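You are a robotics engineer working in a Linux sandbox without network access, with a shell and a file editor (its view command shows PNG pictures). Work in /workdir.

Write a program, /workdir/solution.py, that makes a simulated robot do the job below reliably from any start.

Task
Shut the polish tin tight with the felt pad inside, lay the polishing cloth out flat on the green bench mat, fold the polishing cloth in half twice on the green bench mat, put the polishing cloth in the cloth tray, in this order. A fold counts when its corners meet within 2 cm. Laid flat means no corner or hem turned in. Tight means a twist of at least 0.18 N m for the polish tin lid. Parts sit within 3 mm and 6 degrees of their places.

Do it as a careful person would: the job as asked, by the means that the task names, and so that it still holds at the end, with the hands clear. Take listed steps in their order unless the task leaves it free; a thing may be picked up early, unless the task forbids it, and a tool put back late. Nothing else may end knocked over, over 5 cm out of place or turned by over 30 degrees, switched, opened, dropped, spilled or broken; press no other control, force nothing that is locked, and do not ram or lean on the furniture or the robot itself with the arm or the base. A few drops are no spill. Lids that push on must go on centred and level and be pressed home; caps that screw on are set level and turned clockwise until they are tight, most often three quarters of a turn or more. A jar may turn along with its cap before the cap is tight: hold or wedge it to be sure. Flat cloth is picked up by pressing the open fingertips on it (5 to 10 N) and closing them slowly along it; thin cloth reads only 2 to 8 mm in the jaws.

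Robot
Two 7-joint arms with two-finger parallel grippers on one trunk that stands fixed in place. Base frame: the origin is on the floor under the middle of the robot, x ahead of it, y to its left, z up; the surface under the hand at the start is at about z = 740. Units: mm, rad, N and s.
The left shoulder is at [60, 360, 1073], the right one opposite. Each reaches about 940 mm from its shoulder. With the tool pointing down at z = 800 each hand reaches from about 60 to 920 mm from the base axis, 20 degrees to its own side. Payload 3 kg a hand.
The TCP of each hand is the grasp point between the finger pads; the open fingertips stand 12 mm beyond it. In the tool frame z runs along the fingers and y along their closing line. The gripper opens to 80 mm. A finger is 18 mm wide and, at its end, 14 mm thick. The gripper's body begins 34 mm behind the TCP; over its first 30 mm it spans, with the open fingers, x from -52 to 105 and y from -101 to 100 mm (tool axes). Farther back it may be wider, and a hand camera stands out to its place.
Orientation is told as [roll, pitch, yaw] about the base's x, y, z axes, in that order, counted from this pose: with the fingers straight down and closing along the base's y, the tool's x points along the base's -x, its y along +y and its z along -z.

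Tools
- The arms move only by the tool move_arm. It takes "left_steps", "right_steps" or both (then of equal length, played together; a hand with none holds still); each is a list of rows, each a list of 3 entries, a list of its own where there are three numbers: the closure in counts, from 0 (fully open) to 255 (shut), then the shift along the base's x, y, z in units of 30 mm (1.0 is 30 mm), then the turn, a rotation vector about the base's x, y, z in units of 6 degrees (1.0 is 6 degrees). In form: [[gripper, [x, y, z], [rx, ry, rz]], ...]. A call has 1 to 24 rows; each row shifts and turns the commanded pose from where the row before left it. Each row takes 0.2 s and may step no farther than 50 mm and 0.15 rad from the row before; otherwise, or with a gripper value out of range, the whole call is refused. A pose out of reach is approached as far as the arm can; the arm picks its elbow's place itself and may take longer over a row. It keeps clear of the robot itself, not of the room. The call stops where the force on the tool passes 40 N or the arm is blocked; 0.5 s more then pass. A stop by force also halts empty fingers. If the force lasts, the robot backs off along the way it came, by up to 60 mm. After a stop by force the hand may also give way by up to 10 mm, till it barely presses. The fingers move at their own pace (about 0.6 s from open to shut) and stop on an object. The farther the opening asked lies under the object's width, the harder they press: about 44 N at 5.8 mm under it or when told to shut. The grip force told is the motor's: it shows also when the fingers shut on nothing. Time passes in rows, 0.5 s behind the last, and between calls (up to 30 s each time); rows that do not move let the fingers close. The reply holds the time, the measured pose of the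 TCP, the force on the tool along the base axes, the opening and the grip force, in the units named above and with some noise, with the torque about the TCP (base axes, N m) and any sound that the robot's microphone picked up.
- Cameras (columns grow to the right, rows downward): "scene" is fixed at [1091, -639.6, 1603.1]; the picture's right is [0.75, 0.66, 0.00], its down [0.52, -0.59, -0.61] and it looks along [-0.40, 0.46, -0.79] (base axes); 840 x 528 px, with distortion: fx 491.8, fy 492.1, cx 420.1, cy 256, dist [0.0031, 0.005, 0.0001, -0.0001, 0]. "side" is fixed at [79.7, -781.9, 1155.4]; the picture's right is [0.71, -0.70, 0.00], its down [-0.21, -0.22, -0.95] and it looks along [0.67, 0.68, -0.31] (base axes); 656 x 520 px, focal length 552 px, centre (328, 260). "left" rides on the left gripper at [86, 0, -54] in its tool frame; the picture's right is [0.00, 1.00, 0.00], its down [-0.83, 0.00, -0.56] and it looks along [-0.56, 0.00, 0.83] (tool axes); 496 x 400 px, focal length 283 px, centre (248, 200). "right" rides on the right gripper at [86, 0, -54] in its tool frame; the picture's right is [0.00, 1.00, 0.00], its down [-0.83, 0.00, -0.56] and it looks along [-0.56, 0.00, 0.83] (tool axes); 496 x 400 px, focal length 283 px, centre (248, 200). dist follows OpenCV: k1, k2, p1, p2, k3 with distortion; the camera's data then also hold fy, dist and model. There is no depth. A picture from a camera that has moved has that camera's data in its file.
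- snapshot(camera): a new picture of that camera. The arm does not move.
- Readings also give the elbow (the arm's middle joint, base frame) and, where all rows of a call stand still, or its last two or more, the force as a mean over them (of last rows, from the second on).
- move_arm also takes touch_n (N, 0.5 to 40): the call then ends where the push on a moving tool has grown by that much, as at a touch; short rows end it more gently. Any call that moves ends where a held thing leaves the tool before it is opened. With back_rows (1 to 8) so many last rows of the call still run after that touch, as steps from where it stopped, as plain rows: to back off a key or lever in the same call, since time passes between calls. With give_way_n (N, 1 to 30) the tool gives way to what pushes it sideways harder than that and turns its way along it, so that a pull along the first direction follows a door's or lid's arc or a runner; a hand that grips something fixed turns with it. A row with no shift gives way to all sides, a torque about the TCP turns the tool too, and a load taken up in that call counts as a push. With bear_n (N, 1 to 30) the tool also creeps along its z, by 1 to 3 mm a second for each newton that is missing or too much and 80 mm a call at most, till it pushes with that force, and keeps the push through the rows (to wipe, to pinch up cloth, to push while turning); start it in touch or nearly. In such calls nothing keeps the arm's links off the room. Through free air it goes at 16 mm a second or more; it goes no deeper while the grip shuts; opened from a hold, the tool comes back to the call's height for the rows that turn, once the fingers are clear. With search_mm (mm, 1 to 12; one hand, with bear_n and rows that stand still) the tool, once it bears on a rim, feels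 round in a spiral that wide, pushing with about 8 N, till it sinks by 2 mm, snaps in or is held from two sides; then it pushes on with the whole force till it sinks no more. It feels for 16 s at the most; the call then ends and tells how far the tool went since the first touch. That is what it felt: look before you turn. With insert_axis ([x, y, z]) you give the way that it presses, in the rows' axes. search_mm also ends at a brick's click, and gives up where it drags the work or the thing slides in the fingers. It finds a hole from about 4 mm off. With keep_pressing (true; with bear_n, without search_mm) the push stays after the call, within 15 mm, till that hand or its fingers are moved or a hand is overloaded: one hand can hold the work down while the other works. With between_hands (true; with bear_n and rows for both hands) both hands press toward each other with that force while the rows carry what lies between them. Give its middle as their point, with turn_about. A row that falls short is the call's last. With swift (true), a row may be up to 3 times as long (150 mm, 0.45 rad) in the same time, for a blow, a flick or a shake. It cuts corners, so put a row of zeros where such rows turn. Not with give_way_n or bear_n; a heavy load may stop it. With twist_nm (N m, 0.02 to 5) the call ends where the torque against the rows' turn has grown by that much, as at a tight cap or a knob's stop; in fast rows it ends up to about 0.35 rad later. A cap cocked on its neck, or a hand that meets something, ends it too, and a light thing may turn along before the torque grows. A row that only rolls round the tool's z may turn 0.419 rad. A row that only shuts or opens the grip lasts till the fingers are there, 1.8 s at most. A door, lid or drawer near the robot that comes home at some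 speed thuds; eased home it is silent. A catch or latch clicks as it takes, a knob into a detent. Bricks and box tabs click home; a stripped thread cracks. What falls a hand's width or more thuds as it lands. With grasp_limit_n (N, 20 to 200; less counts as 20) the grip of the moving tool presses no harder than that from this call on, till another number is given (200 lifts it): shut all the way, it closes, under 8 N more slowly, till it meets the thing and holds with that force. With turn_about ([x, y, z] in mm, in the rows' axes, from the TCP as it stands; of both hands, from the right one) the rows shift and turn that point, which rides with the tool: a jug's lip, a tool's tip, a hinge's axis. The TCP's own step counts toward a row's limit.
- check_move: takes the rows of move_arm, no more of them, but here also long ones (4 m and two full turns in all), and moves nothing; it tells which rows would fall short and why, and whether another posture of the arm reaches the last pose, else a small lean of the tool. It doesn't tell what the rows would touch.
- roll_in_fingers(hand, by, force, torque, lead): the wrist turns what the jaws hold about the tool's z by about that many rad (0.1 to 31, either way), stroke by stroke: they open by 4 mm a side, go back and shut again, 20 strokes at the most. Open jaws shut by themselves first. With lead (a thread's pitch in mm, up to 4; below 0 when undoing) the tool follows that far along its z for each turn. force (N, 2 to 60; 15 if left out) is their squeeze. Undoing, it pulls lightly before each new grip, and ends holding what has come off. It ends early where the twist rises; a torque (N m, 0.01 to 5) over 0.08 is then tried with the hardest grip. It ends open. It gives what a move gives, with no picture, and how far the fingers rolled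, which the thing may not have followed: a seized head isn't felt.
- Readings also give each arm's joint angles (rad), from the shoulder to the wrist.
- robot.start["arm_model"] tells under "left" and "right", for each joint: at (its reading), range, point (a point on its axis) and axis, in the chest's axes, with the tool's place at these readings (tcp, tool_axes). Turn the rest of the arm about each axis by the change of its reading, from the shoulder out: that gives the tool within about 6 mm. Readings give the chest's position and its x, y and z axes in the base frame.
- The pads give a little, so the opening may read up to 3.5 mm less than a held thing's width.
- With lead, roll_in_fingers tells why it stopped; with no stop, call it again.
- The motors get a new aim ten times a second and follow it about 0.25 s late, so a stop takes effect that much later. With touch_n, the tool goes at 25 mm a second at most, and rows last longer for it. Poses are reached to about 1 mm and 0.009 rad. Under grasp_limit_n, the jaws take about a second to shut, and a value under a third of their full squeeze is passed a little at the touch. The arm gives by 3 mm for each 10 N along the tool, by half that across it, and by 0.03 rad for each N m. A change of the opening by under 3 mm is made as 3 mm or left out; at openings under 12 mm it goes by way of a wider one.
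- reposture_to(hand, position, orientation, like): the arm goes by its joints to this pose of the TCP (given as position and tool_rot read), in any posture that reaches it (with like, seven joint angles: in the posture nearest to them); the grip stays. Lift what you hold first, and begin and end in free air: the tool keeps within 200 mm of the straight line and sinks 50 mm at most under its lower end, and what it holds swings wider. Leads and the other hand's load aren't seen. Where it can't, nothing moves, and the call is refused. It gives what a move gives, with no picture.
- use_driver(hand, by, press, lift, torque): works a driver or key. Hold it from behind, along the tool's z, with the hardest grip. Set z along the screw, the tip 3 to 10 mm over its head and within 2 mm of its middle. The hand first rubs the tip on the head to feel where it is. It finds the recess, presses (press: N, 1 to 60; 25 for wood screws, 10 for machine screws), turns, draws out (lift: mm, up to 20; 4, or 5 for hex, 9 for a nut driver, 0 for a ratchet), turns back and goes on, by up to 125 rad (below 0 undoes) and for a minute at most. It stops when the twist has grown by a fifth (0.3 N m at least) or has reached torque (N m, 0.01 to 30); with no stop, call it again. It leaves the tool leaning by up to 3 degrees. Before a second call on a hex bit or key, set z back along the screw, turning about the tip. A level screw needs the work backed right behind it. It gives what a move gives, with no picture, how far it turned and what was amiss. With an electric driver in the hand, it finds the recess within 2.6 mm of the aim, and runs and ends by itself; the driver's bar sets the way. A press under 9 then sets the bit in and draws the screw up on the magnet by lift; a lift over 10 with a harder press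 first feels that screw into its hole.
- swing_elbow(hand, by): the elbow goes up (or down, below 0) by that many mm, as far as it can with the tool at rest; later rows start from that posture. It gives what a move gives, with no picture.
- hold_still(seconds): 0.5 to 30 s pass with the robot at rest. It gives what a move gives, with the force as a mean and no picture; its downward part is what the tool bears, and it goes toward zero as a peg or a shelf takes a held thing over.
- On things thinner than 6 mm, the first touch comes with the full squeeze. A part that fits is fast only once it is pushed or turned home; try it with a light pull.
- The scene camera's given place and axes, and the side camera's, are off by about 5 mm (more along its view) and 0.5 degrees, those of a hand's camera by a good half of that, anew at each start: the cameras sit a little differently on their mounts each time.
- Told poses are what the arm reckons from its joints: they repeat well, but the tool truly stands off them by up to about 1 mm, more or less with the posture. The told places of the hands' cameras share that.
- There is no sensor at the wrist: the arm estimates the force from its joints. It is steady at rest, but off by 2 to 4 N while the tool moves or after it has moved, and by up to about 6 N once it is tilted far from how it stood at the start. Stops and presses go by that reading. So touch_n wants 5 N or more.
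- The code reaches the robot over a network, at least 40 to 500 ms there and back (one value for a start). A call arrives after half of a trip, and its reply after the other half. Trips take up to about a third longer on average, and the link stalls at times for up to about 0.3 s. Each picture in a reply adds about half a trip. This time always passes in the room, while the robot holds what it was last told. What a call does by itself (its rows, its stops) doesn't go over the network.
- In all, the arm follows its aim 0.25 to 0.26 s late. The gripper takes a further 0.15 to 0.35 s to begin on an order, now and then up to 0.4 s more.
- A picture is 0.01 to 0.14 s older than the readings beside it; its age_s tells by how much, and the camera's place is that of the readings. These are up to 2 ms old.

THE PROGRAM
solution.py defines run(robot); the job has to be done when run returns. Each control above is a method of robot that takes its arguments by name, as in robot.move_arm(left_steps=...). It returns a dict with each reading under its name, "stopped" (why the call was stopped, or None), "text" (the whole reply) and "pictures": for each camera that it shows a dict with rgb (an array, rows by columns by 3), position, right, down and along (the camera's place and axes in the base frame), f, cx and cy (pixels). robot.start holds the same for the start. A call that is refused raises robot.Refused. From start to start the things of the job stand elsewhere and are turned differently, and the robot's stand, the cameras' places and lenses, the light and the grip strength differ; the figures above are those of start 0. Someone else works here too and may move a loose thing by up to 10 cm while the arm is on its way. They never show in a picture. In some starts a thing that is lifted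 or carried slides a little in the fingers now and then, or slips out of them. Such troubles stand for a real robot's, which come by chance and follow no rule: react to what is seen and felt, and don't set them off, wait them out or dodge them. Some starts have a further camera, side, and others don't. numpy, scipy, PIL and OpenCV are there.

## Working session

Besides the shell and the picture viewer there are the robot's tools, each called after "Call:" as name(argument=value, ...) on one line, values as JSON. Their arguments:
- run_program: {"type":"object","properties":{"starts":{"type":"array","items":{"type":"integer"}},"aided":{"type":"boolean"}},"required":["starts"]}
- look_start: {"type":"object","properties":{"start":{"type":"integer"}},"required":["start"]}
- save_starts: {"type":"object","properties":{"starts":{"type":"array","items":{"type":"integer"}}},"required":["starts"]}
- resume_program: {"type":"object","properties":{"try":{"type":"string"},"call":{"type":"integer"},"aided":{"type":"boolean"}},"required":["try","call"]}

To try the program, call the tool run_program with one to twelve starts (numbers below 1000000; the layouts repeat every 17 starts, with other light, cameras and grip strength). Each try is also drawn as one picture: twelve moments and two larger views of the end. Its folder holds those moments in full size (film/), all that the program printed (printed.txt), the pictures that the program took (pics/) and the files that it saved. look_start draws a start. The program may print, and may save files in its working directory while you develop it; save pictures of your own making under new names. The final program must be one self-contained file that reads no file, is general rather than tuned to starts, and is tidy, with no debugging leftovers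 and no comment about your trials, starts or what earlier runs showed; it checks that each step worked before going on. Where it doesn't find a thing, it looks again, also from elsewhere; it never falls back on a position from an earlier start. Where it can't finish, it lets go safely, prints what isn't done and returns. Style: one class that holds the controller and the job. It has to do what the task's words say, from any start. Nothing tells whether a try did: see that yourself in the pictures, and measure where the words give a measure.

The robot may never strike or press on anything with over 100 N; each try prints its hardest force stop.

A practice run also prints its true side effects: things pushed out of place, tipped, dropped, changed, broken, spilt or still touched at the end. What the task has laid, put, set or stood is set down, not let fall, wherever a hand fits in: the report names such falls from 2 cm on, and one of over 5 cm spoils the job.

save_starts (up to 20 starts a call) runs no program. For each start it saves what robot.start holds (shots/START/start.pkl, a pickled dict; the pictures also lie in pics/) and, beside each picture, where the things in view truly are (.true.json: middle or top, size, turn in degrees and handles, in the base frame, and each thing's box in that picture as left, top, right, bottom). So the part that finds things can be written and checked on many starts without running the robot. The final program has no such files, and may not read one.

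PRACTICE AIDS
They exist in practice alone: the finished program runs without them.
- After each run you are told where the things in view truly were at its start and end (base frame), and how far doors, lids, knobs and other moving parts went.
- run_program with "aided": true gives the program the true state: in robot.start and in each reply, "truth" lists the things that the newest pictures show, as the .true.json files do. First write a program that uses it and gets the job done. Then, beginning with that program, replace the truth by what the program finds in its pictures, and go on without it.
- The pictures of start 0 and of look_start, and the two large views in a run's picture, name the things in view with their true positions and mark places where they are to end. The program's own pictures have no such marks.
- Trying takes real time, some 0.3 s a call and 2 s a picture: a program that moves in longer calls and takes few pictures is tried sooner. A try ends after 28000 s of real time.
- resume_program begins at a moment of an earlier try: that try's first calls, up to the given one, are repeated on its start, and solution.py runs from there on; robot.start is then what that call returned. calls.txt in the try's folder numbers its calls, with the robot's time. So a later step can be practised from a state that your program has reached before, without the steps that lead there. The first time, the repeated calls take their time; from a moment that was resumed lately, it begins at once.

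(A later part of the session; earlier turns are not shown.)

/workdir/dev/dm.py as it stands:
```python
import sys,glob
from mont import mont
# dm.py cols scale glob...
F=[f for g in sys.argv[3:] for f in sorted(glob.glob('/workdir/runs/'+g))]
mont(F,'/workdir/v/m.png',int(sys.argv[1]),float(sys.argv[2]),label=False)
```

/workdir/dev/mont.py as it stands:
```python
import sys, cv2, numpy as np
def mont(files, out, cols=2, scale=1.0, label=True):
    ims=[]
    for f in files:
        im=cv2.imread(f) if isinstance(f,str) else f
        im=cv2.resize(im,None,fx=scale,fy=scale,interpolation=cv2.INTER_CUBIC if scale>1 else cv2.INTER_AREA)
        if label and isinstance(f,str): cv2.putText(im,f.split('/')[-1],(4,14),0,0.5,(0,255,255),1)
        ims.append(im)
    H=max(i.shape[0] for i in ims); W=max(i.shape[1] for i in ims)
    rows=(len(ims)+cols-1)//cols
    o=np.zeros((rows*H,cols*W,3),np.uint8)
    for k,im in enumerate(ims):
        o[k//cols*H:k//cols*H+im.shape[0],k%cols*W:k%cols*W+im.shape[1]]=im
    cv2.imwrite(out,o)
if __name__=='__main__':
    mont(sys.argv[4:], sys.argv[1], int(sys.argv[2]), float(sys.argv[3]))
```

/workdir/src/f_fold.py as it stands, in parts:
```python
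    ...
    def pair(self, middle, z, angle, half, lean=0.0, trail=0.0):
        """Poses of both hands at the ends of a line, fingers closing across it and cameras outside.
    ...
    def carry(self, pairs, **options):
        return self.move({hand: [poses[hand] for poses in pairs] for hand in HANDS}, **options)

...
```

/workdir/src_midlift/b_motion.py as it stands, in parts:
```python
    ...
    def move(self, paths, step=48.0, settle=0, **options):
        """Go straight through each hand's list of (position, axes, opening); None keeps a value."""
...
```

```bash
cd /workdir; cat src/h_tray.py src/i_job.py; cat dev/e79.py; cat dev/var.sh; cat dev/h.py
```

```text
    # ------------------------------------------------------- putting the cloth away

    def rake(self, spot, outward):
        """Gather all layers at a folded edge: the inner finger stays put while the outer one sweeps the edge in."""
        axes = tool_axes(bearing(outward) + 90.0, 5.0, bearing(-outward))
        place = spot - (RW / 2 - 6.0) * outward - FINGERTIP * axes[:2, 2]
        self.move({"left": [self.parked("left")], "right": [(at(place, 830.0), axes, RW)]})
        self.move({"right": [(at(place, MAT_Z + 22.0), axes, RW)]}, step=25.0)
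        sweep = [(RW * share, at(-RW / 8 * outward, 0.0), STILL) for share in (0.75, 0.5, 0.25, 0.0)]
        self.play({"right": [(RW, STILL, STILL)] * 7 + sweep + [(0.0, STILL, STILL)]},
                  bear_n=8.0, insert_axis=[0, 0, -1], grasp_limit_n=200)
        self.play({"right": [(0.0, [0, 0, 2.0], STILL)] * 2 + [(0.0, STILL, STILL)] * 3})
        print("  raked", self.width("right"), self.position("right"))
        return 1.2 < self.width("right") < 16.0

    def spine_of(self, outline):
        """The middle of the twice folded cloth's closed edge, and the way out of the cloth there."""
        outward, along = heading(SPINE_HEADING), heading(SPINE_HEADING + 90.0)
        centre = sum(way * np.percentile(outline @ way, [10, 90]).mean() for way in (outward, along))
        ends = [self.edge_on(outline, centre + CLOTH_SIDE / 4 * outward + aside * along, outward) for aside in (-40, 40)]
        return np.mean(ends, axis=0), heading(bearing(ends[1] - ends[0]) - 90.0)

    def draw_into_tray(self, outline, tray):
        """Draw the folded cloth by its closed edge over the tray's rim and let it go inside."""
        spine, outward = self.spine_of(outline)
        print("  tray", tray.ravel(), "spine", spine, bearing(outward))
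        if self.rake(spine + RX * heading(bearing(outward) + 90.0), outward):
            start, way = self.position("right"), heading(WAY)
            goal = tray.mean(0) + GOAL + [RX, RW - 6.0 - CLOTH_SIDE / 4]
            path = [(start + at(5.0 * outward, 30.0), tool_axes(bearing(outward) + 90.0), None),
                    (at(start[:2] + 40.0 * outward, Z1), None, None)] * bool(start[1] > tray[1, 1])
            path += [(at(goal - back * way, z), tool_axes(), None)
                     for back, z in ((150.0, Z2), (90.0, Z3), (35.0, 795.0), (0.0, 768.0))
                     if back == 0.0 or (goal - back * way)[1] < start[1]]
            if self.move({"right": path}, step=15.0):
                self.play({"right": [(opening, [0.0, -3.75, 0.0], STILL) for opening in (7.5, 15.0, 22.5, 30.0)]
                           + [(30.0, STILL, STILL)] * 2})
        self.let_go(["right"], 30.0)

    def put_away(self):
        """Bring the folded cloth into the tray; False if it came out of its folds on the mat."""
        spot = self.mat[0] + [CLOTH_SIDE / 2, CLOTH_SIDE / 2]
        beside = np.array([self.mat[:, 0].mean(), self.mat[0, 1] - 150.0])
        for _ in range(5):
            rim = self.find("cloth tray", "blue", TRAY_RIM_Z, beside, 50.0)
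            tray = np.array([rim.min(0), rim.max(0)], float)
            outline = self.find("cloth", "yellow", CLOTH_Z + 3.0, spot, 80.0)
            folded = self.is_rectangle(outline, CLOTH_SIDE / 2, CLOTH_SIDE / 2)
            if np.all((outline > tray[0]) & (outline < tray[1])):
                if folded:
                    return True
                raise Unfinished("the cloth has come out of its folds in the tray")
            if not folded and outline[:, 1].min() > tray[1, 1]:
                return False
            self.draw_into_tray(outline, tray)
            spot = self.position("right")[:2] + [-RX, CLOTH_SIDE / 4]
        raise Unfinished("the cloth does not lie inside the tray")

    # --------------------------------------------------------------- the job

    def prepare(self):
        """Calibrate the hand cameras and find the mat."""
        for hand in HANDS:
            picture = self.robot.start["pictures"][hand]
            for _ in range(3):
                if self.calibrate(hand, picture):
                    break
                self.rise([hand], -40.0, settle=2)
                picture = self.robot.snapshot(camera=hand)["pictures"][hand]
        outline = self.find("bench mat", "green", MAT_Z, np.array([750.0, 0.0]), 25.0)
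        self.mat = np.array([outline.min(0), outline.max(0)], float)

    def fold_and_put_away(self):
        """Do the cloth's steps; whenever a fold goes wrong, lay the cloth flat and begin again."""
        for _ in range(4):
            self.steps_done = 1
            corners = self.lay_flat()
            self.steps_done = 2
            doubled = self.fold_across(corners) and self.match_corners()
            if doubled and self.fold_along(*doubled):
                self.steps_done = 3
                if self.put_away():
                    self.steps_done = 4
                    return
        self.steps_done = 2
        raise Unfinished("the folds do not come out even")

    def withdraw(self):
        """Set down whatever is still held, and park both hands."""
        for hand in HANDS:
            if self.opening[hand] == 0.0 and self.width(hand) > 1.2:
                self.move({hand: [(at(self.position(hand), 758.0), None, None)]}, step=5.0, touch_n=8.0)
                self.move({hand: [(None, None, min(self.width(hand) + 20.0, OPEN))]}, settle=3)
            if self.position(hand)[2] < HOVER_Z:
                self.rise([hand], 70.0)
        self.move({hand: [self.parked(hand)] for hand in HANDS})

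    def run(self):
        try:
            self.prepare()
            self.shut_tin()
            self.fold_and_put_away()
        except (Unfinished, self.robot.Refused) as problem:
            print(f"Stopped: {problem}. Not done: {'; '.join(STEPS[self.steps_done:])}.")
        self.withdraw()
def hand(j,name,h):
    im=j.look(h)['rgb'].clip(0,255).astype(np.uint8)[...,::-1]; cv2.imwrite(f'd{j.robot.n:03d}_{name}{h[0]}.png', cv2.resize(im[110:380,113:383],None,fx=1,fy=1,interpolation=cv2.INTER_CUBIC))
def both(j,name):
    for h in HANDS: hand(j,name,h)
def T(j): return np.array(j.robot.truth['polishing cloth']['own_corners'])
PIN=42.;OUT=4.;FO=dict(left=10.,right=10.);IN=dict(left=12.,right=14.);LL=20.;TILT=3.;H=0.85;LAG=1;PICS=1;REL=0;BIAS=(0,0)
def axes_of(a,h,lean,trail):
    return Rotation.from_rotvec(np.radians(trail)*at(heading(a-180),0)).as_matrix()@(tool_axes(a-180,lean) if h=='left' else tool_axes(a))
def fold2(j):
    o,t=PolishJob.folded_corners(j,heading(-SKEW)); P0=T(j); side=unit(t[3]-t[2]); way=np.array([side[1],-side[0]]); a=bearing(way)+180
    w=PIN+OUT
    ends={'left':(t[1],t[0],way),'right':(t[2],t[3],-way)}
    spot={h:p+i*IN[h]+side*(PIN-w/2) for h,(p,q,i) in ends.items()}
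    goal={h:q+i*IN[h]-side*(PIN-2+BIAS[0])+way*BIAS[1] for h,(p,q,i) in ends.items()}
    AX=lambda h,tr: axes_of(a,h,LL,tr)
    tip=lambda h,p,z,tr: at(p,z)-at(FINGERTIP*AX(h,tr)[:2,2],0)
    j.move({h:[(tip(h,spot[h],830,TILT),AX(h,TILT),w)] for h in HANDS})
    j.move({h:[(tip(h,spot[h],790,TILT),None,w)] for h in HANDS},settle=3); un=j.reading
    j.move({h:[(tip(h,spot[h],761,TILT),None,w)] for h in HANDS},step=10.,settle=3)
    j.press_down(FO,un)
    if PICS: both(j,'press')
    n=5; ops=[w*(1-(k+1)/n) for k in range(n)]+[0.]*(LAG+1); sh=[STILL]*LAG+[at(side*(w-4)/2/n,0)]*n+[STILL]
    j.play({h:[(op,s,STILL) for op,s in zip(ops,sh)] for h in HANDS},grasp_limit_n=200)
    j.play({h:[(0.,[0,0,0.33*FO[h]],STILL)]*2+[(0.,STILL,STILL)]*3 for h in HANDS})
    print('  pinched',[j.width(h) for h in HANDS])
    if PICS: both(j,'pinch')
    else: j.look('left')
    print('PULL',(T(j)-P0)[:,:2]@side)
    start={h:j.position(h)[:2]+FINGERTIP*j.axes(h)[:2,2] for h in HANDS}
    path={h:[] for h in HANDS}
    for th in np.radians(np.arange(15,181,15)):
        f=(1-np.cos(th))/2
        for h in HANDS:
            tr=TILT+(18-TILT)*f if h=='right' else TILT
            path[h].append((tip(h,start[h]+(goal[h]-start[h])*f,763+3*f+H*128*np.sin(th),tr),AX(h,tr),None))
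    j.move(path,step=18.)
    if PICS: both(j,'laid')
    if REL==0:
        j.play({h:[(op,at(side*5,0),STILL) for op in (10,20,30,40)]+[(40,STILL,STILL)]*2 for h in HANDS})
    j.rise(HANDS,60.)
    v=j.view_from_above(np.array([700,0.])); P=T(j); im,low=top(j,v,low=(550,-95),high=(820,175))
    for p, k in zip(P, ((255,0,0),(0,0,255),(255,0,255),(255,255,0))): cv2.circle(im, px(p,low), 2, k, 1)
    dump(j,im,'fold2'); gaps2(P); print('MOVED',(P-P0)[0,:2],(P-P0)[3,:2])
def run(robot):
    j = begin(robot, Dev); j.mat=np.array([[552,-267],[979,168.]]); fold2(j)
#!/bin/bash
# var.sh exp start 'A=1;B=2'
cd /workdir/dev; ./m2.sh $1 $2; echo "$3" >> /workdir/solution.py; echo "print('VAR $3')" >> /workdir/solution.py


import pickle, time
np.set_printoptions(precision=1, suppress=True, linewidth=200)
class Spy:
    def __init__(s, robot):
        s._r = robot; s.start = robot.start; s.Refused = robot.Refused; s.n = 0; s.truth = {}; s.take(robot.start); s.t = 0; s.loud = False
    def take(s, rep):
        T = rep.get('truth')
        if T:
            T = T['things'] if isinstance(T, dict) else T
            for x in T: s.truth[x['name']] = x
    def __getattr__(s, name):
        f = getattr(s._r, name)
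        def call(**kw):
            rep = f(**kw); s.n += 1; s.take(rep); s.t = rep.get('time', s.t)
            extra = [l for l in rep['text'].split('\n') if not l.startswith(('left_','right_','time','chest','left joints','right joints','stopped in'))]
            if name == 'move_arm' and (rep['stopped'] or 'out of reach' in rep['text'] or s.loud):
                print(f"  [{s.n}] stop={str(rep['stopped'])[:60]}", *[(h[0], rep[h+'_position'], rep[h+'_force'], rep[h+'_grip_width']) for h in HANDS if h+'_steps' in kw], ' | '.join(extra)[:200].replace('out of reach, approached as far as the arm can','OOR'))
            return rep
        return call
def cloth(j, tag=''):
    c = j.robot.truth.get('polishing cloth')
    if not c: return
    P = np.array(c['own_corners'])
    print(f"  [{j.robot.n} t={j.robot.t}] {tag} TRUE", ' '.join(f"({p[0]:.0f},{p[1]:.0f},{p[2]-744:.0f})" for p in P), 'open', c['lies_open'], 'top', c['top_z'])
    return P
def keep(name, obj): pickle.dump(obj, open(name + '.pkl', 'wb'))
def begin(robot, cls=None):
    j = (cls or PolishJob)(Spy(robot))
    if robot.start.get('time', 0) < 0.5 and 'pictures' in robot.start and all(h in robot.start['pictures'] for h in HANDS):
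        for h in HANDS: j.calibrate(h, robot.start['pictures'][h])
    else:
        for h in HANDS:
            if j.reading[h + '_finger_force'] > 5: j.opening[h] = 0.0
        for h, (m, w) in CAL.items(): j.mount[h], j.white[h] = np.array(m), np.array(w)
    return j
_log = open('log.txt', 'w'); say = print
def print(*a, **k): say(*a, file=_log, flush=True)
def top(j, v, z=CLOTH_Z, low=(540,-290), high=(990,190)):
    im = np.nan_to_num(j.plan_view(v, np.array(low,float), np.array(high,float), z)).clip(0,255).astype(np.uint8)[...,::-1].copy()
    return im, np.array(low)
def px(p, low): return tuple(np.round(np.array(p[:2])-low).astype(int).tolist())
def dump(j, im, name):
    im = im.transpose(1,0,2)[::-1,::-1].copy(); cv2.putText(im, f'{name} c{j.robot.n}', (4,14), 0, 0.5, (0,255,255), 1)
    cv2.imwrite(f'd{j.robot.n:03d}_{name}.png', im)
class Dev(PolishJob):
    def look(s, h):
        s.v = super().look(h); return s.v
    def view_from_above(s, spot):
        s.va = super().view_from_above(spot); return s.va
    def spreading_strokes(s, o, places, slack):
        st = super().spreading_strokes(o, places, slack); P = cloth(s, 'spread'); c = np.array([q if (q := s.corner(o, p)) is not None else [0,0] for p in places])
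        print('     cover %.3f' % (cv2.contourArea(o)/CLOTH_SIDE**2), 'seen-true', (c-P[:,:2]).ravel() if P is not None else c.ravel(), {h[0]: np.r_[a,b-a] for h,(a,b) in st.items()})
        im, low = top(s, s.va)
        for p in c: cv2.circle(im, px(p,low), 3, (255,0,0), 1)
        for p in places: cv2.circle(im, px(p,low), 2, (255,255,255), -1)
        for a,b in st.values(): cv2.arrowedLine(im, px(a,low), px(b,low), (0,0,255), 2)
        dump(s, im, 'spread'); return st
    def pinch(s, grips, *a):
        ok = super().pinch(grips, *a); print('  pinch', ok, [(h, s.width(h)) for h in grips]); return ok
    def lay_over(s, crease, angle, *a):
        P = np.array(s.robot.snapshot(camera='left') and s.robot.truth['polishing cloth']['own_corners']) if s.robot.truth else np.zeros((4,3))
        L = s.position('left'); d = unit((s.position('right') - L)[:2]); n = np.array([-d[1], d[0]])
        print(f'  [{s.robot.n}] HANG', ' '.join(f"{k}({(p[:2]-L[:2])@d:.0f},{(p[:2]-L[:2])@n:.0f},z{p[2]-744:.0f})" for k,p in zip('ABCD',P)))
        return super().lay_over(crease, angle, *a)
    def folded_corners(s, way):
        o, t = super().folded_corners(way); P = cloth(s, 'folded'); print('     tips', t.ravel())
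        if P is not None and np.linalg.norm(P[0]-P[1]) > 150: gaps(P, way)
        im, low = top(s, s.va); dump(s, im, 'folded'); return o, t
def gaps(P, d):
    n = np.array([-d[1], d[0]]); f = lambda a, b: np.array([(P[a,:2]-P[b,:2])@d, (P[a,:2]-P[b,:2])@n])
    print('     T-B', f(0,3), f(1,2))
def survey(j, name, d=None):
    v = j.view_from_above(np.array([765,-50.])); P = cloth(j, name); im, low = top(j, v)
    if P is not None:
        for p, c in zip(P, ((255,0,0),(0,0,255),(255,0,255),(255,255,0))): cv2.circle(im, px(p,low), 2, c, 1)
        if d is not None: gaps(P, d)
    dump(j, im, name); return v
def shot(j, cam, name):
    p = j.robot.snapshot(camera=cam)['pictures'][cam]; im = p['rgb'][...,::-1]
    if cam == 'side': im = im[200:470,130:490]
    if cam == 'scene': im = im[110:420,300:660]
    cv2.imwrite(f'd{j.robot.n:03d}_{name}.png', cv2.resize(im, None, fx=480/im.shape[1], fy=480/im.shape[1], interpolation=cv2.INTER_AREA))
def gaps2(P):
    d = heading(-8); n = heading(82); c = P[:,:2].mean(0)
    print('     FOLD2', ' '.join(f"{k}({(p[:2]-c)@d:.0f},{(p[:2]-c)@n:.0f},z{p[2]-744:.0f})" for k,p in zip('ABCD',P)), 'max %.1f' % max(np.linalg.norm(a-b) for a in P for b in P))

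def fin(j, c):
    v=j.view_from_above(c); P=cloth(j); im,low=top(j,v,low=(630,-550),high=(900,-280))
    for p, k in zip(P, ((255,0,0),(0,0,255),(255,0,255),(255,255,0))): cv2.circle(im, px(p,low), 2, k, 1)
    dump(j,im,'tray'); gaps2(P)
def fin2(j, name='fold2'):
    v=j.view_from_above(np.array([700,-120.])); P=cloth(j); im,low=top(j,v,low=(565,-255),high=(835,15))
    for p, k in zip(P, ((255,0,0),(0,0,255),(255,0,255),(255,255,0))): cv2.circle(im, px(p,low), 2, k, 1)
    dump(j,im,name); gaps2(P)
```

```bash
cd /workdir; python3 - <<'E'
s=open('dev/e79.py').read()
s=s.replace("PIN=42.;OUT=4.;FO=dict(left=10.,right=10.);IN=dict(left=12.,right=14.);LL=20.","PIN=42.;OUT=4.;FO=dict(left=10.,right=10.);IN=dict(left=10.,right=12.);LL=24.")
s=s.replace("    j.move({h:[(tip(h,spot[h],830,TILT)","    j.carry([j.pair((spot['left']+spot['right'])/2+side*60,860.,a,90.,LL,TILT)])\n    j.move({h:[(tip(h,spot[h],830,TILT)")
open('dev/e79.py','w').write(s)
E
dev/var.sh e79.py 67 'PICS=1'; cat dev/m2.sh; cat dev/lastn.sh; cat src/e_spread.py src/c_camera.py src/b_motion.py | head -330
```

```text
#!/bin/bash
# m2.sh exp.py [start whose calibration a resumed run uses]
cd /workdir/dev
cat /workdir/src/[a-y]_*.py h.py > /workdir/solution.py
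python - "$2" >> /workdir/solution.py <<'P'
import sys,glob
from off import *
s=sys.argv[1] or '0'
for r in sorted(glob.glob(f'/workdir/runs/*_start{s}')):
    if os.path.exists(r+'/pics/000_left.png') and os.path.exists(r+'/pics/000_right.png'):
        j=job2(r); print('CAL =',{h:(j.mount[h].tolist(),j.white[h].tolist()) for h in HANDS}); break
P
cat $1 >> /workdir/solution.py
#!/bin/bash
# lastn.sh N cols scale : logs and montage of the N newest runs
R=$(ls /workdir/runs | tail -$1); G=""
for r in $R; do echo "== $r"; grep -v "${X:-]  TRUE\|fold2 TRUE}" /workdir/runs/$r/log.txt | sed 's/array//g; s/np.float64//g' | cut -c1-${W:-170}; grep -A14 Traceback /workdir/runs/$r/printed.txt | tail -4; G="$G $r/d*${P:-}.png"; done
cd /workdir/dev; set -f; [ -n "$2" ] && python dm.py $2 $3 $G; true
    # ------------------------------------------------------- laying the cloth flat

    def parked(self, hand):
        return at((640.0, 0.85 * SHOULDER[hand][1]), 940.0), tool_axes(), None

    def view_from_above(self, spot):
        """Look down on a spot of the bench with the right hand's camera, the left hand out of the way."""
        self.move({"left": [self.parked("left")],
                   "right": [(at(spot - [75, 0], 1040.0), tool_axes(0, -10), OPEN)]})
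        return self.look("right")

    def patch(self, views, colour, z):
        """The outline of what has that colour in all the views."""
        low, high = np.array([480.0, -620.0]), np.array([1060.0, 330.0])
        masks = [self.painted(self.plan_view(view, low, high, z), colour) for view in views]
        return self.outline(np.all(masks, axis=0), low)

    def find(self, name, colour, z, spot, off_centre):
        """The outline of a coloured thing, looked for from above a spot and then from either side of it."""
        for spot in spot + np.array([[0, 0], [0, 180], [0, -180]]):
            for _ in range(3):
                self.view = self.view_from_above(spot)
                outline = self.patch([self.view], colour, z)
                if outline is None:
                    break
                middle = (outline.min(0) + outline.max(0)) / 2
                if np.linalg.norm(middle - spot) < off_centre:
                    return outline
                spot = middle
        raise Unfinished(f"the {name} is not found")

    def find_cloth(self, spot):
        return self.find("cloth", "yellow", CLOTH_Z, spot, 140.0)

    @staticmethod
    def stroke(hand, outline, spot, shift, depth):
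        """A drag by a shift, begun as near to a spot as the depth inside the outline and the hand's reach allow."""
        low = outline.min(0) - 2
        mask = np.zeros((np.ptp(outline, axis=0) + 5).astype(int)[::-1], np.uint8)
        cv2.fillPoly(mask, [np.round(outline - low).astype(np.int32)], 1)
        depths = cv2.distanceTransform(mask, cv2.DIST_L2, cv2.DIST_MASK_PRECISE)
        starts = np.argwhere(depths >= min(depth, depths.max()))[:, ::-1] + low
        stretch = np.linalg.norm([starts - SHOULDER[hand][:2], starts + shift - SHOULDER[hand][:2]], axis=2).max(0)
        start = starts[(np.linalg.norm(starts - spot, axis=1) + 10.0 * (stretch - DRAG_REACH).clip(0)).argmin()]
        return start, start + shift

    def drag(self, strokes, force=7.0):
        """Press shut fingertips on the cloth and slide it; strokes maps a hand to (from, to)."""
        paths = {hand: [self.parked(hand)] * 3 for hand in HANDS}
        for hand, (start, end) in strokes.items():
            far = max(start, end, key=lambda spot: np.linalg.norm(spot - SHOULDER[hand][:2]))
            lean, axes = self.lean_to_reach(hand, at(far, 765.0), most=26)
            sine, cosine = np.sin(np.radians(lean)), np.cos(np.radians(lean))
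            edge = FINGERTIP * sine - FINGER_HALF_WIDTH * cosine * (lean > 3)
            spot = start - edge * unit(far - SHOULDER[hand][:2])
            height = CLOTH_Z + 8.0 + FINGERTIP * cosine + FINGER_HALF_WIDTH * sine
            slant = unit(end - start) * 30.0 * (np.linalg.norm(end - start) > 60.0)
            paths[hand] = [(at(spot + slant, 820.0), axes, 0.0), (at(spot + slant, height + 25.0), axes, 0.0),
                           (at(spot, height), axes, 0.0)]
        if not self.move(paths):
            self.rise(strokes, 40.0)
            return
        count = min(int(max(np.linalg.norm(end - start) for start, end in strokes.values()) / 8.0) + 1, 18)
        self.play({hand: [(0.0, STILL, STILL)] * 6 + [(0.0, at((end - start) / count, 0), STILL)] * count
                   for hand, (start, end) in strokes.items()}, bear_n=force, insert_axis=[0, 0, -1])
        self.rise(strokes, 40.0)

    @staticmethod
    def corner(outline, place):
        """The sharp tip of an outline that is nearest to a place and on that side of the cloth, or None."""
        winding, angles = np.sign(cv2.contourArea(outline, True)), []
        for span in (16, 9):
            back, ahead = np.roll(outline, span, axis=0) - outline, np.roll(outline, -span, axis=0) - outline
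            angles.append(np.degrees(np.arctan2(winding * (ahead[:, 0] * back[:, 1] - ahead[:, 1] * back[:, 0]),
                                                (ahead * back).sum(1))) % 360.0)
        angles = np.mean(angles, axis=0)
        spokes = outline - outline.mean(0)
        facing = spokes @ unit(place - outline.mean(0)) > 0.75 * np.linalg.norm(spokes, axis=1)
        tips = np.flatnonzero(facing & (angles < 128.0) & (angles <= minimum_filter1d(angles, 19, mode="wrap")))
        if not len(tips):
            return None
        best = tips[np.linalg.norm(outline[tips] - place, axis=1).argmin()]
        return (outline[best] - unit(back[best] + ahead[best])).astype(float)

    def corners_near(self, outline, places):
        """The outline's tips at the places where corners are expected; a place itself where it shows none."""
        tips = [self.corner(outline, place) for place in places]
        return np.array([place if tip is None or np.linalg.norm(tip - place) > 15.0 else tip
                         for place, tip in zip(places, tips)])

    @staticmethod
    def hem_dent(outline, first, second, outward):
        """The point where the hem between two corner places stays farthest short of them, and by how much."""
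        share = (outline - first) @ (second - first) / np.sum((second - first) ** 2)
        short = (first - outline) @ outward
        hem = np.flatnonzero((np.abs(share - 0.5) < 0.38) & (short < CLOTH_SIDE / 3))
        if not len(hem):
            return (first + second) / 2, 0.0
        hem = hem[short[hem] > short[hem].max() - 1.5]
        deepest = hem[np.abs(share[hem] - np.median(share[hem])).argmin()]
        return outline[deepest].astype(float), short[deepest]

    def spreading_strokes(self, outline, places, slack):
        """The drags that bring the cloth nearer to lying flat with its corners at the places; none if it does."""
        cover = cv2.contourArea(outline) / CLOTH_SIDE ** 2
        if cover < 0.45:
            strokes = {}
            for hand, side, edge in (("left", 1, self.mat[1]), ("right", -1, self.mat[0])):
                tip = outline[(side * outline[:, 1]).argmax()]
                strokes[hand] = self.stroke(hand, outline, tip, np.array([0.0, edge[1] - side * 11.0 - tip[1]]), 10.0)
            return strokes
        faults, tucked = [], []
        for place, diagonal in zip(places, DIAGONALS):
            outermost = outline[(outline @ diagonal).argmax()]
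            corner = self.corner(outline, place)
            if cover > 0.78 and (corner is None or np.linalg.norm(outermost - corner) > 70.0):
                tucked.append((place, unit(diagonal), (place - outermost) @ unit(diagonal)))
                continue
            corner = outermost if corner is None else corner
            faults.append((np.linalg.norm(place - corner), corner, place - corner))
        if tucked and all(size < 25.0 for size, _, _ in faults):
            place, outward, flap = tucked[0]
            start = place - outward * (2.0 * flap + 35.0)
            return {"left" if outward[1] > 0 else "right": (start, start - outward * (2.0 * flap + 25.0))}
        if max(size for size, _, _ in faults) < 25.0:
            for index in (0, 1, 3):
                outward = (DIAGONALS[index] + DIAGONALS[(index + 1) % 4]) / 2
                spot, short = self.hem_dent(outline, places[index], places[(index + 1) % 4], outward)
                faults.append((short, spot, outward * short))
        strokes = {}
        for size, spot, miss in sorted(faults, key=lambda fault: -fault[0]):
            hand = "left" if spot[1] + miss[1] > places[:, 1].mean() else "right"
            clear = hand not in strokes and all(np.linalg.norm(spot - start) > 300.0 for start, _ in strokes.values())
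            if clear and size > (4.5 if strokes else slack):
                strokes[hand] = self.stroke(hand, outline, spot, miss + 3.0 * unit(miss), 6.0 if size > 60.0 else 14.0)
        return strokes

    def lay_flat(self):
        """Drag the cloth's corners and hems out till it lies flat and square on the mat; give its corners."""
        middle = self.mat.mean(0)
        half = CLOTH_SIDE / 2
        centre = np.array([self.mat[0, 0] + half + 18.0,
                           np.clip(0.0, self.mat[0, 1] + half + 35.0, self.mat[1, 1] - half - 35.0)])
        places = centre + DIAGONALS * half - np.outer(DIAGONALS[:, 0], [0.0, SHEAR])
        for attempt in range(30):
            outline = self.find_cloth(middle)
            if 0.45 < cv2.contourArea(outline) / CLOTH_SIDE ** 2 < 0.75:
                self.move({"right": [(at(middle - [0, 150], 980.0), tool_axes(60), OPEN)]}, settle=1)
                shared = self.patch([self.view, self.look("right")], "yellow", CLOTH_Z)
                outline = outline if shared is None else shared
            strokes = self.spreading_strokes(outline, places, np.interp(attempt, [13, 25], [7.0, 14.0]))
            if not strokes:
                return self.corners_near(outline, places)
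            self.drag(strokes)
        raise Unfinished("the cloth does not lie flat")
    # --------------------------------------------------------------- cameras

    def calibrate(self, hand, picture):
        """Find a hand camera's mount error and colour cast from the fingers' dark pads and grey metal."""
        share = np.linspace(0.15, 0.85, 12)[:, None]
        half = self.width(hand) / 2
        edges = []
        for side in (-1, 1):
            outer, inner = side * (half + 8.6), side * (half + 7.3)
            for start, end in (([9, outer, 11.5], [9, outer, -7]), ([9, inner, -7], [-9, inner, -7])):
                edges.append(np.array(start) * (1 - share) + np.array(end) * share)
        points = np.vstack(edges) - CAMERA_PLACE
        sides = np.sign(points[:, 1])
        centre = np.array([picture["cx"], picture["cy"]]) - 0.5

        def pixels(shift, turn=STILL):
            seen = (points - shift) @ Rotation.from_rotvec(turn).as_matrix() @ CAMERA_AXES.T
            return centre + picture["f"] * seen[..., :2] / seen[..., 2:]

        def slope(image, spots):
            return map_coordinates(cv2.Sobel(image, cv2.CV_32F, 1, 0), [spots[..., 1], spots[..., 0]], order=1)

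        grey = cv2.GaussianBlur(picture["rgb"].astype(np.float32).mean(2), (0, 0), 0.8)
        shifts = np.array(list(itertools.product(np.arange(-12.0, 12.1, 0.8), repeat=3)))
        contrast = slope(cv2.GaussianBlur(np.log(grey + 10), (0, 0), 1.5), pixels(shifts[:, None])) * sides
        shift = shifts[np.sqrt(contrast.clip(0)).mean(1).argmax()]
        found = pixels(shift)
        across = np.arange(-4.0, 4.1, 0.25)
        profile = slope(grey, found[:, None] + np.outer(across, [1, 0])) * sides[:, None]
        weight = (profile - 0.5 * profile.max(1, keepdims=True)).clip(1e-9)
        found[:, 0] += weight @ across / weight.sum(1)

        def misfit(error):
            model = pixels(error[:3], error[3:]).reshape(4, -1, 2)
            normals = np.array([unit(edge[-1] - edge[0])[::-1] * [1, -1] for edge in model])
            distances = ((found.reshape(model.shape) - model) * normals[:, None]).sum(2)
            return np.r_[distances.ravel(), error[:3] / 3.0, error[3:] / 0.005]

        fit = least_squares(misfit, np.r_[shift, STILL], loss="soft_l1", x_scale=[1, 1, 1, 0.01, 0.01, 0.01])
        if np.median(np.abs(fit.fun[:-6])) > 0.5:
            return False
        columns, rows = np.round(found + np.outer(sides, [6, 0])).astype(int).T
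        metal = picture["rgb"][rows, columns].mean(0)
        self.mount[hand], self.white[hand] = fit.x, metal / metal.mean()
        return True

    def look(self, hand):
        """A new picture of a hand's camera, with the camera's place and axes corrected."""
        picture = self.robot.snapshot(camera=hand)["pictures"][hand]
        tool = np.array([picture["right"], picture["down"], picture["along"]]).T @ CAMERA_AXES
        error = self.mount[hand]
        return {"rgb": (picture["rgb"] / self.white[hand]).astype(np.float32),
                "place": np.array(picture["position"]) + tool @ error[:3],
                "axes": CAMERA_AXES @ Rotation.from_rotvec(error[3:]).as_matrix().T @ tool.T,
                "centre": np.array([picture["cx"], picture["cy"]]) - 0.5,
                "focal": picture["f"]}

    @staticmethod
    def colours(view, spots, z):
        """The colours seen at a 2-d array of level spots at a height; NaN where the picture doesn't reach."""
        seen = (np.dstack([spots, np.full(spots.shape[:2], z)]) - view["place"]) @ view["axes"].T
        pixels = (view["centre"] + view["focal"] * seen[..., :2] / seen[..., 2:].clip(1.0)).astype(np.float32)
        return cv2.remap(view["rgb"], pixels[..., 0], pixels[..., 1], cv2.INTER_LINEAR,
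                         borderValue=(np.nan,) * 3)

    def plan_view(self, view, low, high, z):
        """The picture as seen from above at 1 mm a pixel: columns are x and rows are y, from the low corner on."""
        spots = np.dstack(np.meshgrid(np.arange(low[0], high[0]), np.arange(low[1], high[1])))
        return self.colours(view, spots, z)

    @staticmethod
    def painted(rgb, colour):
        red, green, blue = np.moveaxis(np.nan_to_num(rgb), -1, 0)
        if colour == "yellow":
            return (red > 1.02 * green) & (blue < 0.85 * green)
        if colour == "green":
            return (green > 1.15 * red + 2) & (green > 1.05 * blue)
        return (blue > 1.6 * red + 8) & (blue > 1.15 * green)

    @staticmethod
    def outline(mask, low):
        """The outline of the largest patch of a plan view's mask, or None."""
        mask = cv2.medianBlur(mask.astype(np.uint8), 3)
        contours = cv2.findContours(mask, cv2.RETR_EXTERNAL, cv2.CHAIN_APPROX_NONE)[0]
        largest = max(contours, key=cv2.contourArea, default=None)
        if largest is None or cv2.contourArea(largest) < 2500:
            return None
        return (largest[:, 0] + low).astype(np.float32)

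    # ------------------------------------------------------------------ arms

    def position(self, hand):
        return np.array(self.reading[hand + "_position"], float)

    def axes(self, hand):
        return Rotation.from_euler("xyz", self.reading[hand + "_tool_rot"]).as_matrix() @ TOOL_DOWN

    def yaw(self, hand):
        """The hand's turn about the vertical, counted within the wrist's range."""
        low = -235.0 if hand == "left" else -125.0
        return (bearing(-self.axes(hand)[:, 0]) - low) % 360.0 + low

    def width(self, hand):
        return self.reading[hand + "_grip_width"]

    def play(self, rows, **options):
        """Play rows of (opening, shift, rotation vector in rad) for each hand; tell whether all were played."""
        for first in range(0, len(next(iter(rows.values()))), 24):
            steps = {}
            for hand, own in rows.items():
                own = own[first:first + 24]
                self.opening[hand] = own[-1][0]
                steps[hand + "_steps"] = [
                    [closure(opening), (np.array(shift) / 30.0).tolist(), (np.degrees(turn) / 6.0).tolist()]
                    for opening, shift, turn in own]
            self.reading = self.robot.move_arm(**steps, **options)
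            if self.reading["stopped"] or "out of reach" in self.reading["text"]:
                return False
        return True

    def move(self, paths, step=48.0, settle=0, **options):
        """Go straight through each hand's list of (position, axes, opening); None keeps a value."""
        now = {hand: (self.position(hand), self.axes(hand), self.opening[hand]) for hand in paths}
        rows = {hand: [] for hand in paths}
        for goals in zip(*paths.values()):
            legs = {}
            for hand, goal in zip(paths, goals):
                goal = tuple(old if new is None else new for old, new in zip(now[hand], goal))
                turn = Rotation.from_matrix(goal[1] @ now[hand][1].T).as_rotvec()
                legs[hand] = (goal[2], goal[0] - now[hand][0], turn)
                now[hand] = goal
            count = max(int(max(np.linalg.norm(shift) / step, np.linalg.norm(turn) / 0.14)) + 1
                        for _, shift, turn in legs.values())
            for hand, (opening, shift, turn) in legs.items():
                rows[hand] += [(opening, shift / count, turn / count)] * count
        for hand in rows:
            rows[hand] += [(now[hand][2], STILL, STILL)] * settle
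        return self.play(rows, **options)

    def rise(self, hands, height, **options):
        return self.move({hand: [(self.position(hand) + [0, 0, height], None, None)] for hand in hands}, **options)

    @staticmethod
    def within_reach(hand, position, axes):
        """Whether the wrist, 207 mm behind the TCP and 88 mm off its axis, lies within the arm's length."""
        wrist = position - 207.0 * axes[:, 2] - SHOULDER[hand]
        along = wrist @ axes[:, 2]
        return np.hypot(along, np.linalg.norm(wrist - along * axes[:, 2]) - 88.0) <= 702.0

    def lean_to_reach(self, hand, position, yaw=None, most=45):
        """The least lean away from the shoulder that reaches a place, and the tool's axes with it."""
        outward = bearing(position - SHOULDER[hand])
        for lean in range(most + 1):
            axes = tool_axes(outward if yaw is None else yaw, lean, outward)
            if self.within_reach(hand, position, axes):
                break
        return lean, axes
```

Call:
resume_program(try="126_start67", call=57, aided=true)

```text
start 67: the program ran to its end; ended at 171 s after 21 calls; force stops 0; side effects: none; picture: runs/128_start67/film.png
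truly, at the start (base frame, mm): polish tin middle [697.0, 284.0, 760.0], turned -88.0 degrees; felt pad middle [760.0, 357.0, 746.0], turned -83.0 degrees; polish tin lid middle [804.0, 240.0, 746.0], turned -113.0 degrees; polishing cloth middle [765.0, -29.0, 759.0], its own corners [[660.0, 30.0, 745.0], [696.0, -147.0, 745.0], [853.0, -97.0, 745.0], [822.0, 87.0, 745.0]], 33% lying open; green bench mat top [765.0, -50.0, 744.0], turned -90.0 degrees; cloth tray top [765.0, -415.0, 744.0], turned -90.0 degrees; cloth tray middle [765.0, -415.0, 755.0], turned -90.0 degrees
truly, at the end (base frame, mm): polish tin middle [697.0, 284.0, 760.0], turned -88.0 degrees; felt pad middle [760.0, 357.0, 746.0], turned -83.0 degrees; polish tin lid middle [804.0, 240.0, 746.0], turned -113.0 degrees; polishing cloth middle [678.0, 51.0, 751.0], its own corners [[603.0, 147.0, 746.0], [626.0, 154.0, 747.0], [696.0, -35.0, 756.0], [613.0, 147.0, 745.0]], 25% lying open; green bench mat top [765.0, -50.0, 744.0], turned -90.0 degrees; cloth tray top [765.0, -415.0, 744.0], turned -90.0 degrees
```

```bash
cd /workdir; X='zzz' dev/lastn.sh 1 4 1.0
```

```text
== 128_start67
VAR PICS=1
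  lack [9.3 7.9] [760.7 761.3]
  lack [1.3 5.2] [760.4 758. ]
  lack [-0.7 -0.4] [760.4 757.8]
  pinched [2.0, 3.0]
PULL [-13.8  31.5  11.1  -1. ]
  [18] stop=None ('l', [613.2, 135.6, 765.5], [0.7, 0.7, 1.3], 40.0) ('r', [760.4, 95.8, 770.0], [2.9, -2.8, 8.0], 39.8) right hand OOR: row 4 (row 4: the arm is stretche
     FOLD2 A(-37,39,z2) B(-15,49,z3) C(80,-128,z12) D(-27,40,z1) max 204.6
MOVED [ -5. -10.] [ 0. -1.]
```

View /workdir/v/m.png

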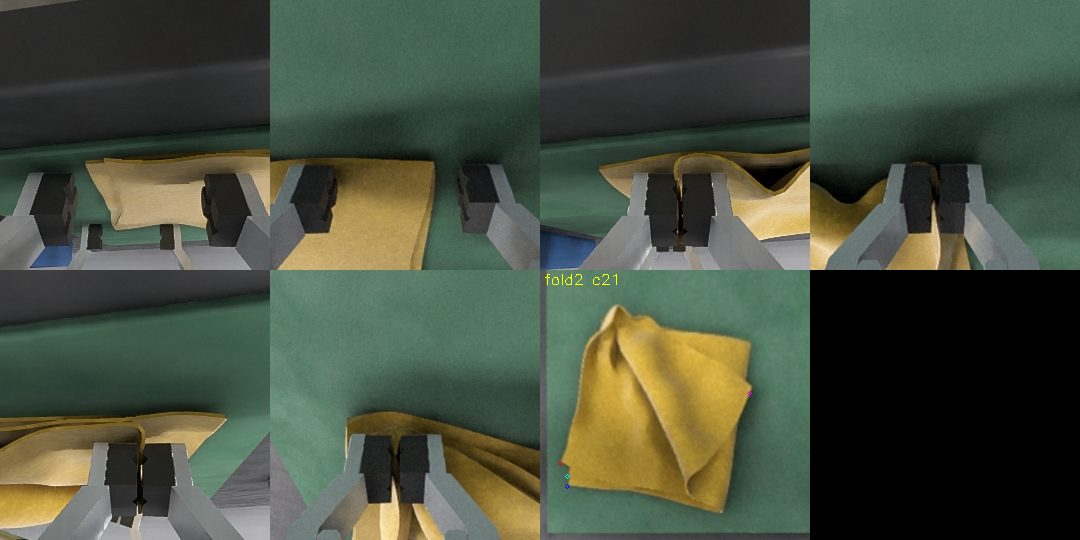

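```bash
cd /workdir; cp src_midlift/a_head.py src/a_head.py; cp src_midlift/f_fold.py src/f_fold.py; diff -r src src_midlift; for r in runs/119_*; do echo "== $r"; grep "FOLD2\|raked\|T-B\|pinched\|edges\|HANG" $r/log.txt | sed 's/array//g; s/np.float64//g' | cut -c1-130; done | head -170; cat dev/e74.py; cat dev/full.sh
```

```text
== runs/119_start55
  pinched [2.3, 2.3]
  [153] HANG A(-27,-6,z36) B(311,10,z36) C(321,14,z37) D(-17,5,z37)
     T-B [-4.4 10.2] [-6.9  8.3]
     T-B [-7.  -1.2] [-5.4 -2.8]
     T-B [-10.4   2.9] [-3.1  3.2]
  edges [-8.5 13.8 -9.7 16. ]
  pinched [3.9, 5.1]
  [190] HANG A(2,23,z34) B(3,-3,z36) C(5,4,z30) D(10,9,z31)
     FOLD2 A(-4,5,z5) B(-6,-8,z1) C(3,-0,z3) D(7,3,z3) max 17.3
  raked 6.2 [ 746.8 -178.4  759.1]
     FOLD2 A(-0,2,z6) B(-8,-8,z1) C(-1,2,z2) D(10,3,z4) max 20.8
== runs/119_start56
  pinched [2.9, 2.9]
  [176] HANG A(-26,-11,z39) B(312,-2,z36) C(319,4,z37) D(-20,1,z39)
     T-B [-3.8  5.1] [-3.8  5.1]
     T-B [-8.3 -6.9] [-2.3 -6. ]
     T-B [-9.2  2.3] [-0.9  2.9]
     T-B [-8.9 -5. ] [-1.9 -3.8]
  edges [-8.7 14.2 -9.6 18.2]
  pinched [3.2, 7.8]
  [223] HANG A(13,19,z37) B(12,-2,z36) C(17,1,z33) D(19,11,z33)
     FOLD2 A(-4,5,z6) B(-3,-10,z1) C(3,-4,z3) D(4,8,z4) max 19.5
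  raked 10.7 [ 741.2 -181.7  760.5]
     FOLD2 A(-8,-5,z6) B(-1,-4,z2) C(6,1,z3) D(4,8,z4) max 17.9
== runs/119_start57
  pinched [2.6, 2.6]
  [137] HANG A(-29,-5,z37) B(311,9,z37) C(321,10,z39) D(-20,3,z38)
     T-B [-4.7  7.9] [-10.1   8.3]
     T-B [-7.6 -2.5] [-7.6 -2.5]
  edges [-8.  11.8 -9.4 15.5]
  pinched [6.2, 9.9]
  [166] HANG A(-2,18,z32) B(10,-2,z35) C(26,-4,z28) D(10,6,z26)
     FOLD2 A(-11,6,z2) B(-6,-11,z1) C(16,-2,z1) D(1,7,z1) max 28.2
  raked 4.0 [ 743.1 -178.1  758.8]
     FOLD2 A(-12,4,z1) B(-6,-9,z1) C(17,-0,z2) D(2,6,z1) max 29.1
== runs/119_start58
  pinched [3.2, 2.4]
  [157] HANG A(-25,-16,z38) B(314,-8,z36) C(322,-0,z37) D(-20,-4,z39)
     T-B [-5.   5.7] [-6.3  6.4]
     T-B [-8.3 -3.7] [-4.1 -3.4]
     T-B [-6.3  3.2] [-5.7  4.5]
  edges [ -9.9  13.8 -12.5  17.2]
  pinched [6.0, 2.0]
  [194] HANG A(2,21,z34) B(8,2,z36) C(18,10,z31) D(12,15,z30)
     FOLD2 A(-7,5,z6) B(-5,-10,z2) C(8,-3,z2) D(4,7,z4) max 18.7
  raked 6.8 [ 750.2 -175.3  761.6]
     FOLD2 A(-9,3,z6) B(-4,-10,z2) C(7,-1,z3) D(5,7,z4) max 19.5
== runs/119_start59
  pinched [3.0, 2.7]
  [137] HANG A(-26,-8,z36) B(314,-3,z34) C(321,-1,z37) D(-19,3,z37)
     T-B [-5.3  6.7] [-8.2  5.8]
     T-B [-9.2 -4. ] [-6.  -4.1]
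     T-B [-7.6  3.9] [-7.3  2.9]
  edges [-6.6 12.  -9.9 14.8]
  pinched [3.8, 7.6]
  [174] HANG A(3,23,z35) B(10,-10,z36) C(19,-7,z32) D(10,16,z32)
     FOLD2 A(-3,7,z5) B(-3,-10,z1) C(5,-4,z2) D(1,7,z3) max 17.2
  raked 12.5 [ 740.2 -176.3  760.4]
     FOLD2 A(-2,4,z6) B(-7,-4,z2) C(3,-3,z3) D(6,4,z4) max 15.4
== runs/119_start60
  pinched [2.9, 2.9]
  [170] HANG A(-24,-12,z39) B(314,3,z36) C(322,2,z38) D(-17,1,z39)
     T-B [-3.7  8.3] [-5.3  6.7]
     T-B [-2.9 -0.9] [-4.4 -2.5]
  edges [-11.4  12.5 -13.8  16. ]
  pinched [4.4, 7.5]
  [199] HANG A(3,29,z37) B(16,9,z35) C(17,13,z35) D(11,18,z33)
     FOLD2 A(-7,4,z6) B(-3,-6,z2) C(7,-1,z2) D(3,3,z4) max 16.2
  raked 12.1 [ 746.  -182.4  759.5]
     FOLD2 A(-9,-0,z6) B(-2,-6,z2) C(7,1,z3) D(3,5,z4) max 16.3
== runs/119_start61
  pinched [2.7, 2.7]
  [161] HANG A(-24,-16,z39) B(314,-4,z35) C(322,-4,z38) D(-18,-5,z38)
     T-B [-4.1  6. ] [-5.   5.7]
     T-B [-3.5 -2.2] [-3.8 -1.2]
  edges [-10.   13.5 -11.5  16.8]
  pinched [4.8, 5.8]
  [190] HANG A(9,22,z37) B(13,1,z36) C(19,5,z32) D(9,14,z32)
     FOLD2 A(-7,4,z5) B(0,-7,z1) C(9,-1,z2) D(-2,4,z3) max 16.8
  raked 11.1 [ 744.7 -181.   760. ]
     FOLD2 A(-12,-10,z5) B(1,2,z1) C(10,5,z3) D(2,4,z4) max 26.9
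== runs/119_start62
  pinched [2.9, 2.6]
  [175] HANG A(-29,-7,z36) B(311,4,z36) C(319,7,z39) D(-20,3,z38)
     T-B [-4.4 10.2] [-9.7  7.3]
     T-B [-3.2  0. ] [-8.9 -1.8]
  edges [-11.5  14.2 -13.9  17.5]
  pinched [5.7, 8.8]
  [204] HANG A(8,23,z34) B(14,0,z35) C(21,9,z33) D(18,16,z32)
     FOLD2 A(-7,5,z6) B(-4,-7,z1) C(7,-3,z2) D(4,5,z4) max 16.9
  raked 5.7 [ 750.6 -177.7  763.8]
     FOLD2 A(-8,1,z6) B(-3,-6,z2) C(7,-0,z3) D(4,5,z4) max 15.8
== runs/119_start63
  pinched [3.2, 2.5]
  [161] HANG A(-31,-3,z38) B(309,14,z37) C(319,17,z38) D(-21,10,z40)
     T-B [-4.4  7. ] [-7.9  4.8]
     T-B [-8.9 -1.8] [-5.4 -2.8]
  edges [ -9.6  12.  -10.6  15. ]
  pinched [4.3, 8.6]
  [190] HANG A(0,14,z36) B(7,-13,z36) C(14,-11,z33) D(5,2,z32)
     FOLD2 A(-1,3,z6) B(-6,-7,z1) C(4,-1,z3) D(3,5,z4) max 15.8
  raked 12.6 [ 741.4 -170.6  760.7]
     FOLD2 A(-1,-8,z7) B(-10,-4,z1) C(1,4,z3) D(9,8,z4) max 22.1
== runs/119_start64
  pinched [2.9, 2.9]
  [163] HANG A(-28,-5,z37) B(312,11,z38) C(320,15,z39) D(-20,4,z38)
     T-B [-3.7  8.3] [-6.3  6.4]
     T-B [-3.8 -1.2] [-4.8 -1.5]
  edges [ -8.6  14.  -11.   17. ]
  pinched [4.7, 7.0]
  [192] HANG A(8,22,z35) B(6,-8,z37) C(13,-0,z34) D(11,2,z32)
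     FOLD2 A(-2,6,z6) B(-5,-8,z2) C(4,-3,z3) D(2,6,z4) max 15.9
  raked 13.4 [ 739.2 -176.7  759.1]
     FOLD2 A(-5,0,z6) B(-3,-5,z2) C(6,2,z3) D(3,2,z4) max 11.4
== runs/119_start65
== runs/119_start66
  pinched [2.9, 2.9]
  [210] HANG A(-26,-11,z38) B(313,6,z36) C(321,9,z39) D(-18,0,z38)
     T-B [-5.   8.9] [-5.3  6.7]
     T-B [-4.1 -0.3] [-5.7 -1.9]
  edges [ -9.8  13.5 -11.6  17. ]
  pinched [4.6, 6.7]
  [239] HANG A(2,29,z37) B(2,9,z39) C(7,10,z33) D(14,16,z33)
     FOLD2 A(-7,5,z5) B(-4,-6,z2) C(5,-3,z3) D(6,4,z4) max 14.4
  raked 3.8 [ 747.6 -178.4  759.6]
     FOLD2 A(-7,0,z6) B(-4,-6,z2) C(4,-0,z3) D(6,6,z4) max 15.7
class D(Dev):
    def pinch(s,grips,*a):
        P=np.array(s.robot.truth['polishing cloth']['own_corners']); ok=PolishJob.pinch(s,grips,*a)
        s.look('left'); Q=np.array(s.robot.truth['polishing cloth']['own_corners']); print('PULL',np.linalg.norm((P-Q)[:,:2],axis=1)); return ok
    def fold_along(s,*a):
        ok=super().fold_along(*a); fin2(s); return ok
    def draw_into_tray(s,o,t):
        super().draw_into_tray(o,t); fin(s,t.mean(0))
def run(robot):
    D(Spy(robot)).run()
#!/bin/bash
n=${1:-$(ls /workdir/runs | tail -1 | cut -c1-3)}
for r in /workdir/runs/${n}_*; do L=$r/log.txt; echo "$(basename $r | cut -c10-) n$(grep -c 'spread TRUE' $L) m$(grep -c ' match ' $L)$(grep T-B $L | head -1 | cut -c9- | tr -s " ")>$(grep T-B $L | tail -1 | cut -c9- | tr -s ' ') e$(grep ' edges' $L | tail -1 | tr -d '[]' | awk '{printf "%.0f,%.0f",$3,$5}') st$(sed -n '/MID/,$p' $L | grep -c 'stop=') w$(grep "pinched" $L | sed 's/[^0-9. ]//g' | tr "\n" "/" | tr -s ' ') $(grep PULL $L | tail -1 | cut -c5- | tr -s ' ') $(grep FOLD2 $L | cut -c12- | sed 's/,z[-0-9]*//g' | tr '\n' '|') $(grep 'raked' $L | awk '{printf "r%s ",$2}') $(grep -c 'left the tool' $L)slip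 $(grep Stopped $L)"; grep -A24 Traceback $r/printed.txt | tail -3; done
```

```bash
cd /workdir; for s in 55 56 57 58 61 63; do echo $s $(grep -B1 FOLD2 runs/119_start$s/log.txt | head -1); done; ls runs/119_start57 | head -30; cd dev; python dm.py 4 1.0 '119_start57/d*fold2.png' '119_start56/d*fold2.png' '119_start61/d*fold2.png' '119_start63/d*fold2.png' '119_start57/d*tray.png' '119_start56/d*tray.png' '119_start61/d*tray.png' '119_start63/d*tray.png'; cat e77.py
```

```text
55 [196 t=397.4] TRUE (620,-27,5) (617,-40,1) (627,-33,3) (631,-30,3) open 0.26 top 776.0
56 [229 t=418.3] TRUE (617,-35,6) (616,-50,1) (623,-45,3) (625,-33,4) open 0.26 top 777.0
57 [172 t=364.3] TRUE (614,-30,2) (617,-47,1) (640,-41,1) (626,-30,1) open 0.25 top 778.0
58 [200 t=387.9] TRUE (619,-27,6) (619,-42,2) (633,-37,2) (630,-27,4) open 0.26 top 777.0
61 [196 t=419.4] TRUE (618,-33,5) (624,-44,1) (633,-40,2) (623,-33,3) open 0.27 top 775.0
63 [196 t=327.6] TRUE (621,-30,6) (615,-40,1) (626,-35,3) (626,-29,4) open 0.25 top 783.0
calls.txt
d069_spread.png
d076_spread.png
d083_spread.png
d090_spread.png
d095_spread.png
d100_spread.png
d105_spread.png
d110_spread.png
d115_spread.png
d120_spread.png
d125_spread.png
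d143_folded.png
d151_folded.png
d172_fold2.png
d187_tray.png
film
film.png
log.txt
pics
printed.txt
solution.py
class D(Dev):
    def pinch(s,grips,*a):
        P=np.array(s.robot.truth['polishing cloth']['own_corners']); ok=PolishJob.pinch(s,grips,*a)
        s.look('left'); Q=np.array(s.robot.truth['polishing cloth']['own_corners']); print('PULL',np.linalg.norm((P-Q)[:,:2],axis=1)); return ok
    def folded_corners(s,w):
        o,t=PolishJob.folded_corners(s,w); gaps(np.array(s.robot.truth['polishing cloth']['own_corners']),w); return o,t
ENDS=0;MIDDLE=0
def run(robot):
    j = begin(robot, D); j.mat=np.array([[552,-267],[979,168.]])
    o,t=j.folded_corners(heading(-SKEW)); side=unit(t[3]-t[2]); way=np.array([side[1],-side[0]])
    if ENDS:
        j.drag({h:(p:=e-70*way+i*22, p+way*ENDS) for h,e,i in (('left',t[3],-side),('right',t[2],side))})
        o,t=j.folded_corners(heading(-SKEW))
    if MIDDLE:
        p=t[:2].mean(0)+45*way; j.drag({'left':(p,p-way*MIDDLE)}); o,t=j.folded_corners(heading(-SKEW))
    j.fold_along(o,t); fin2(j)
```

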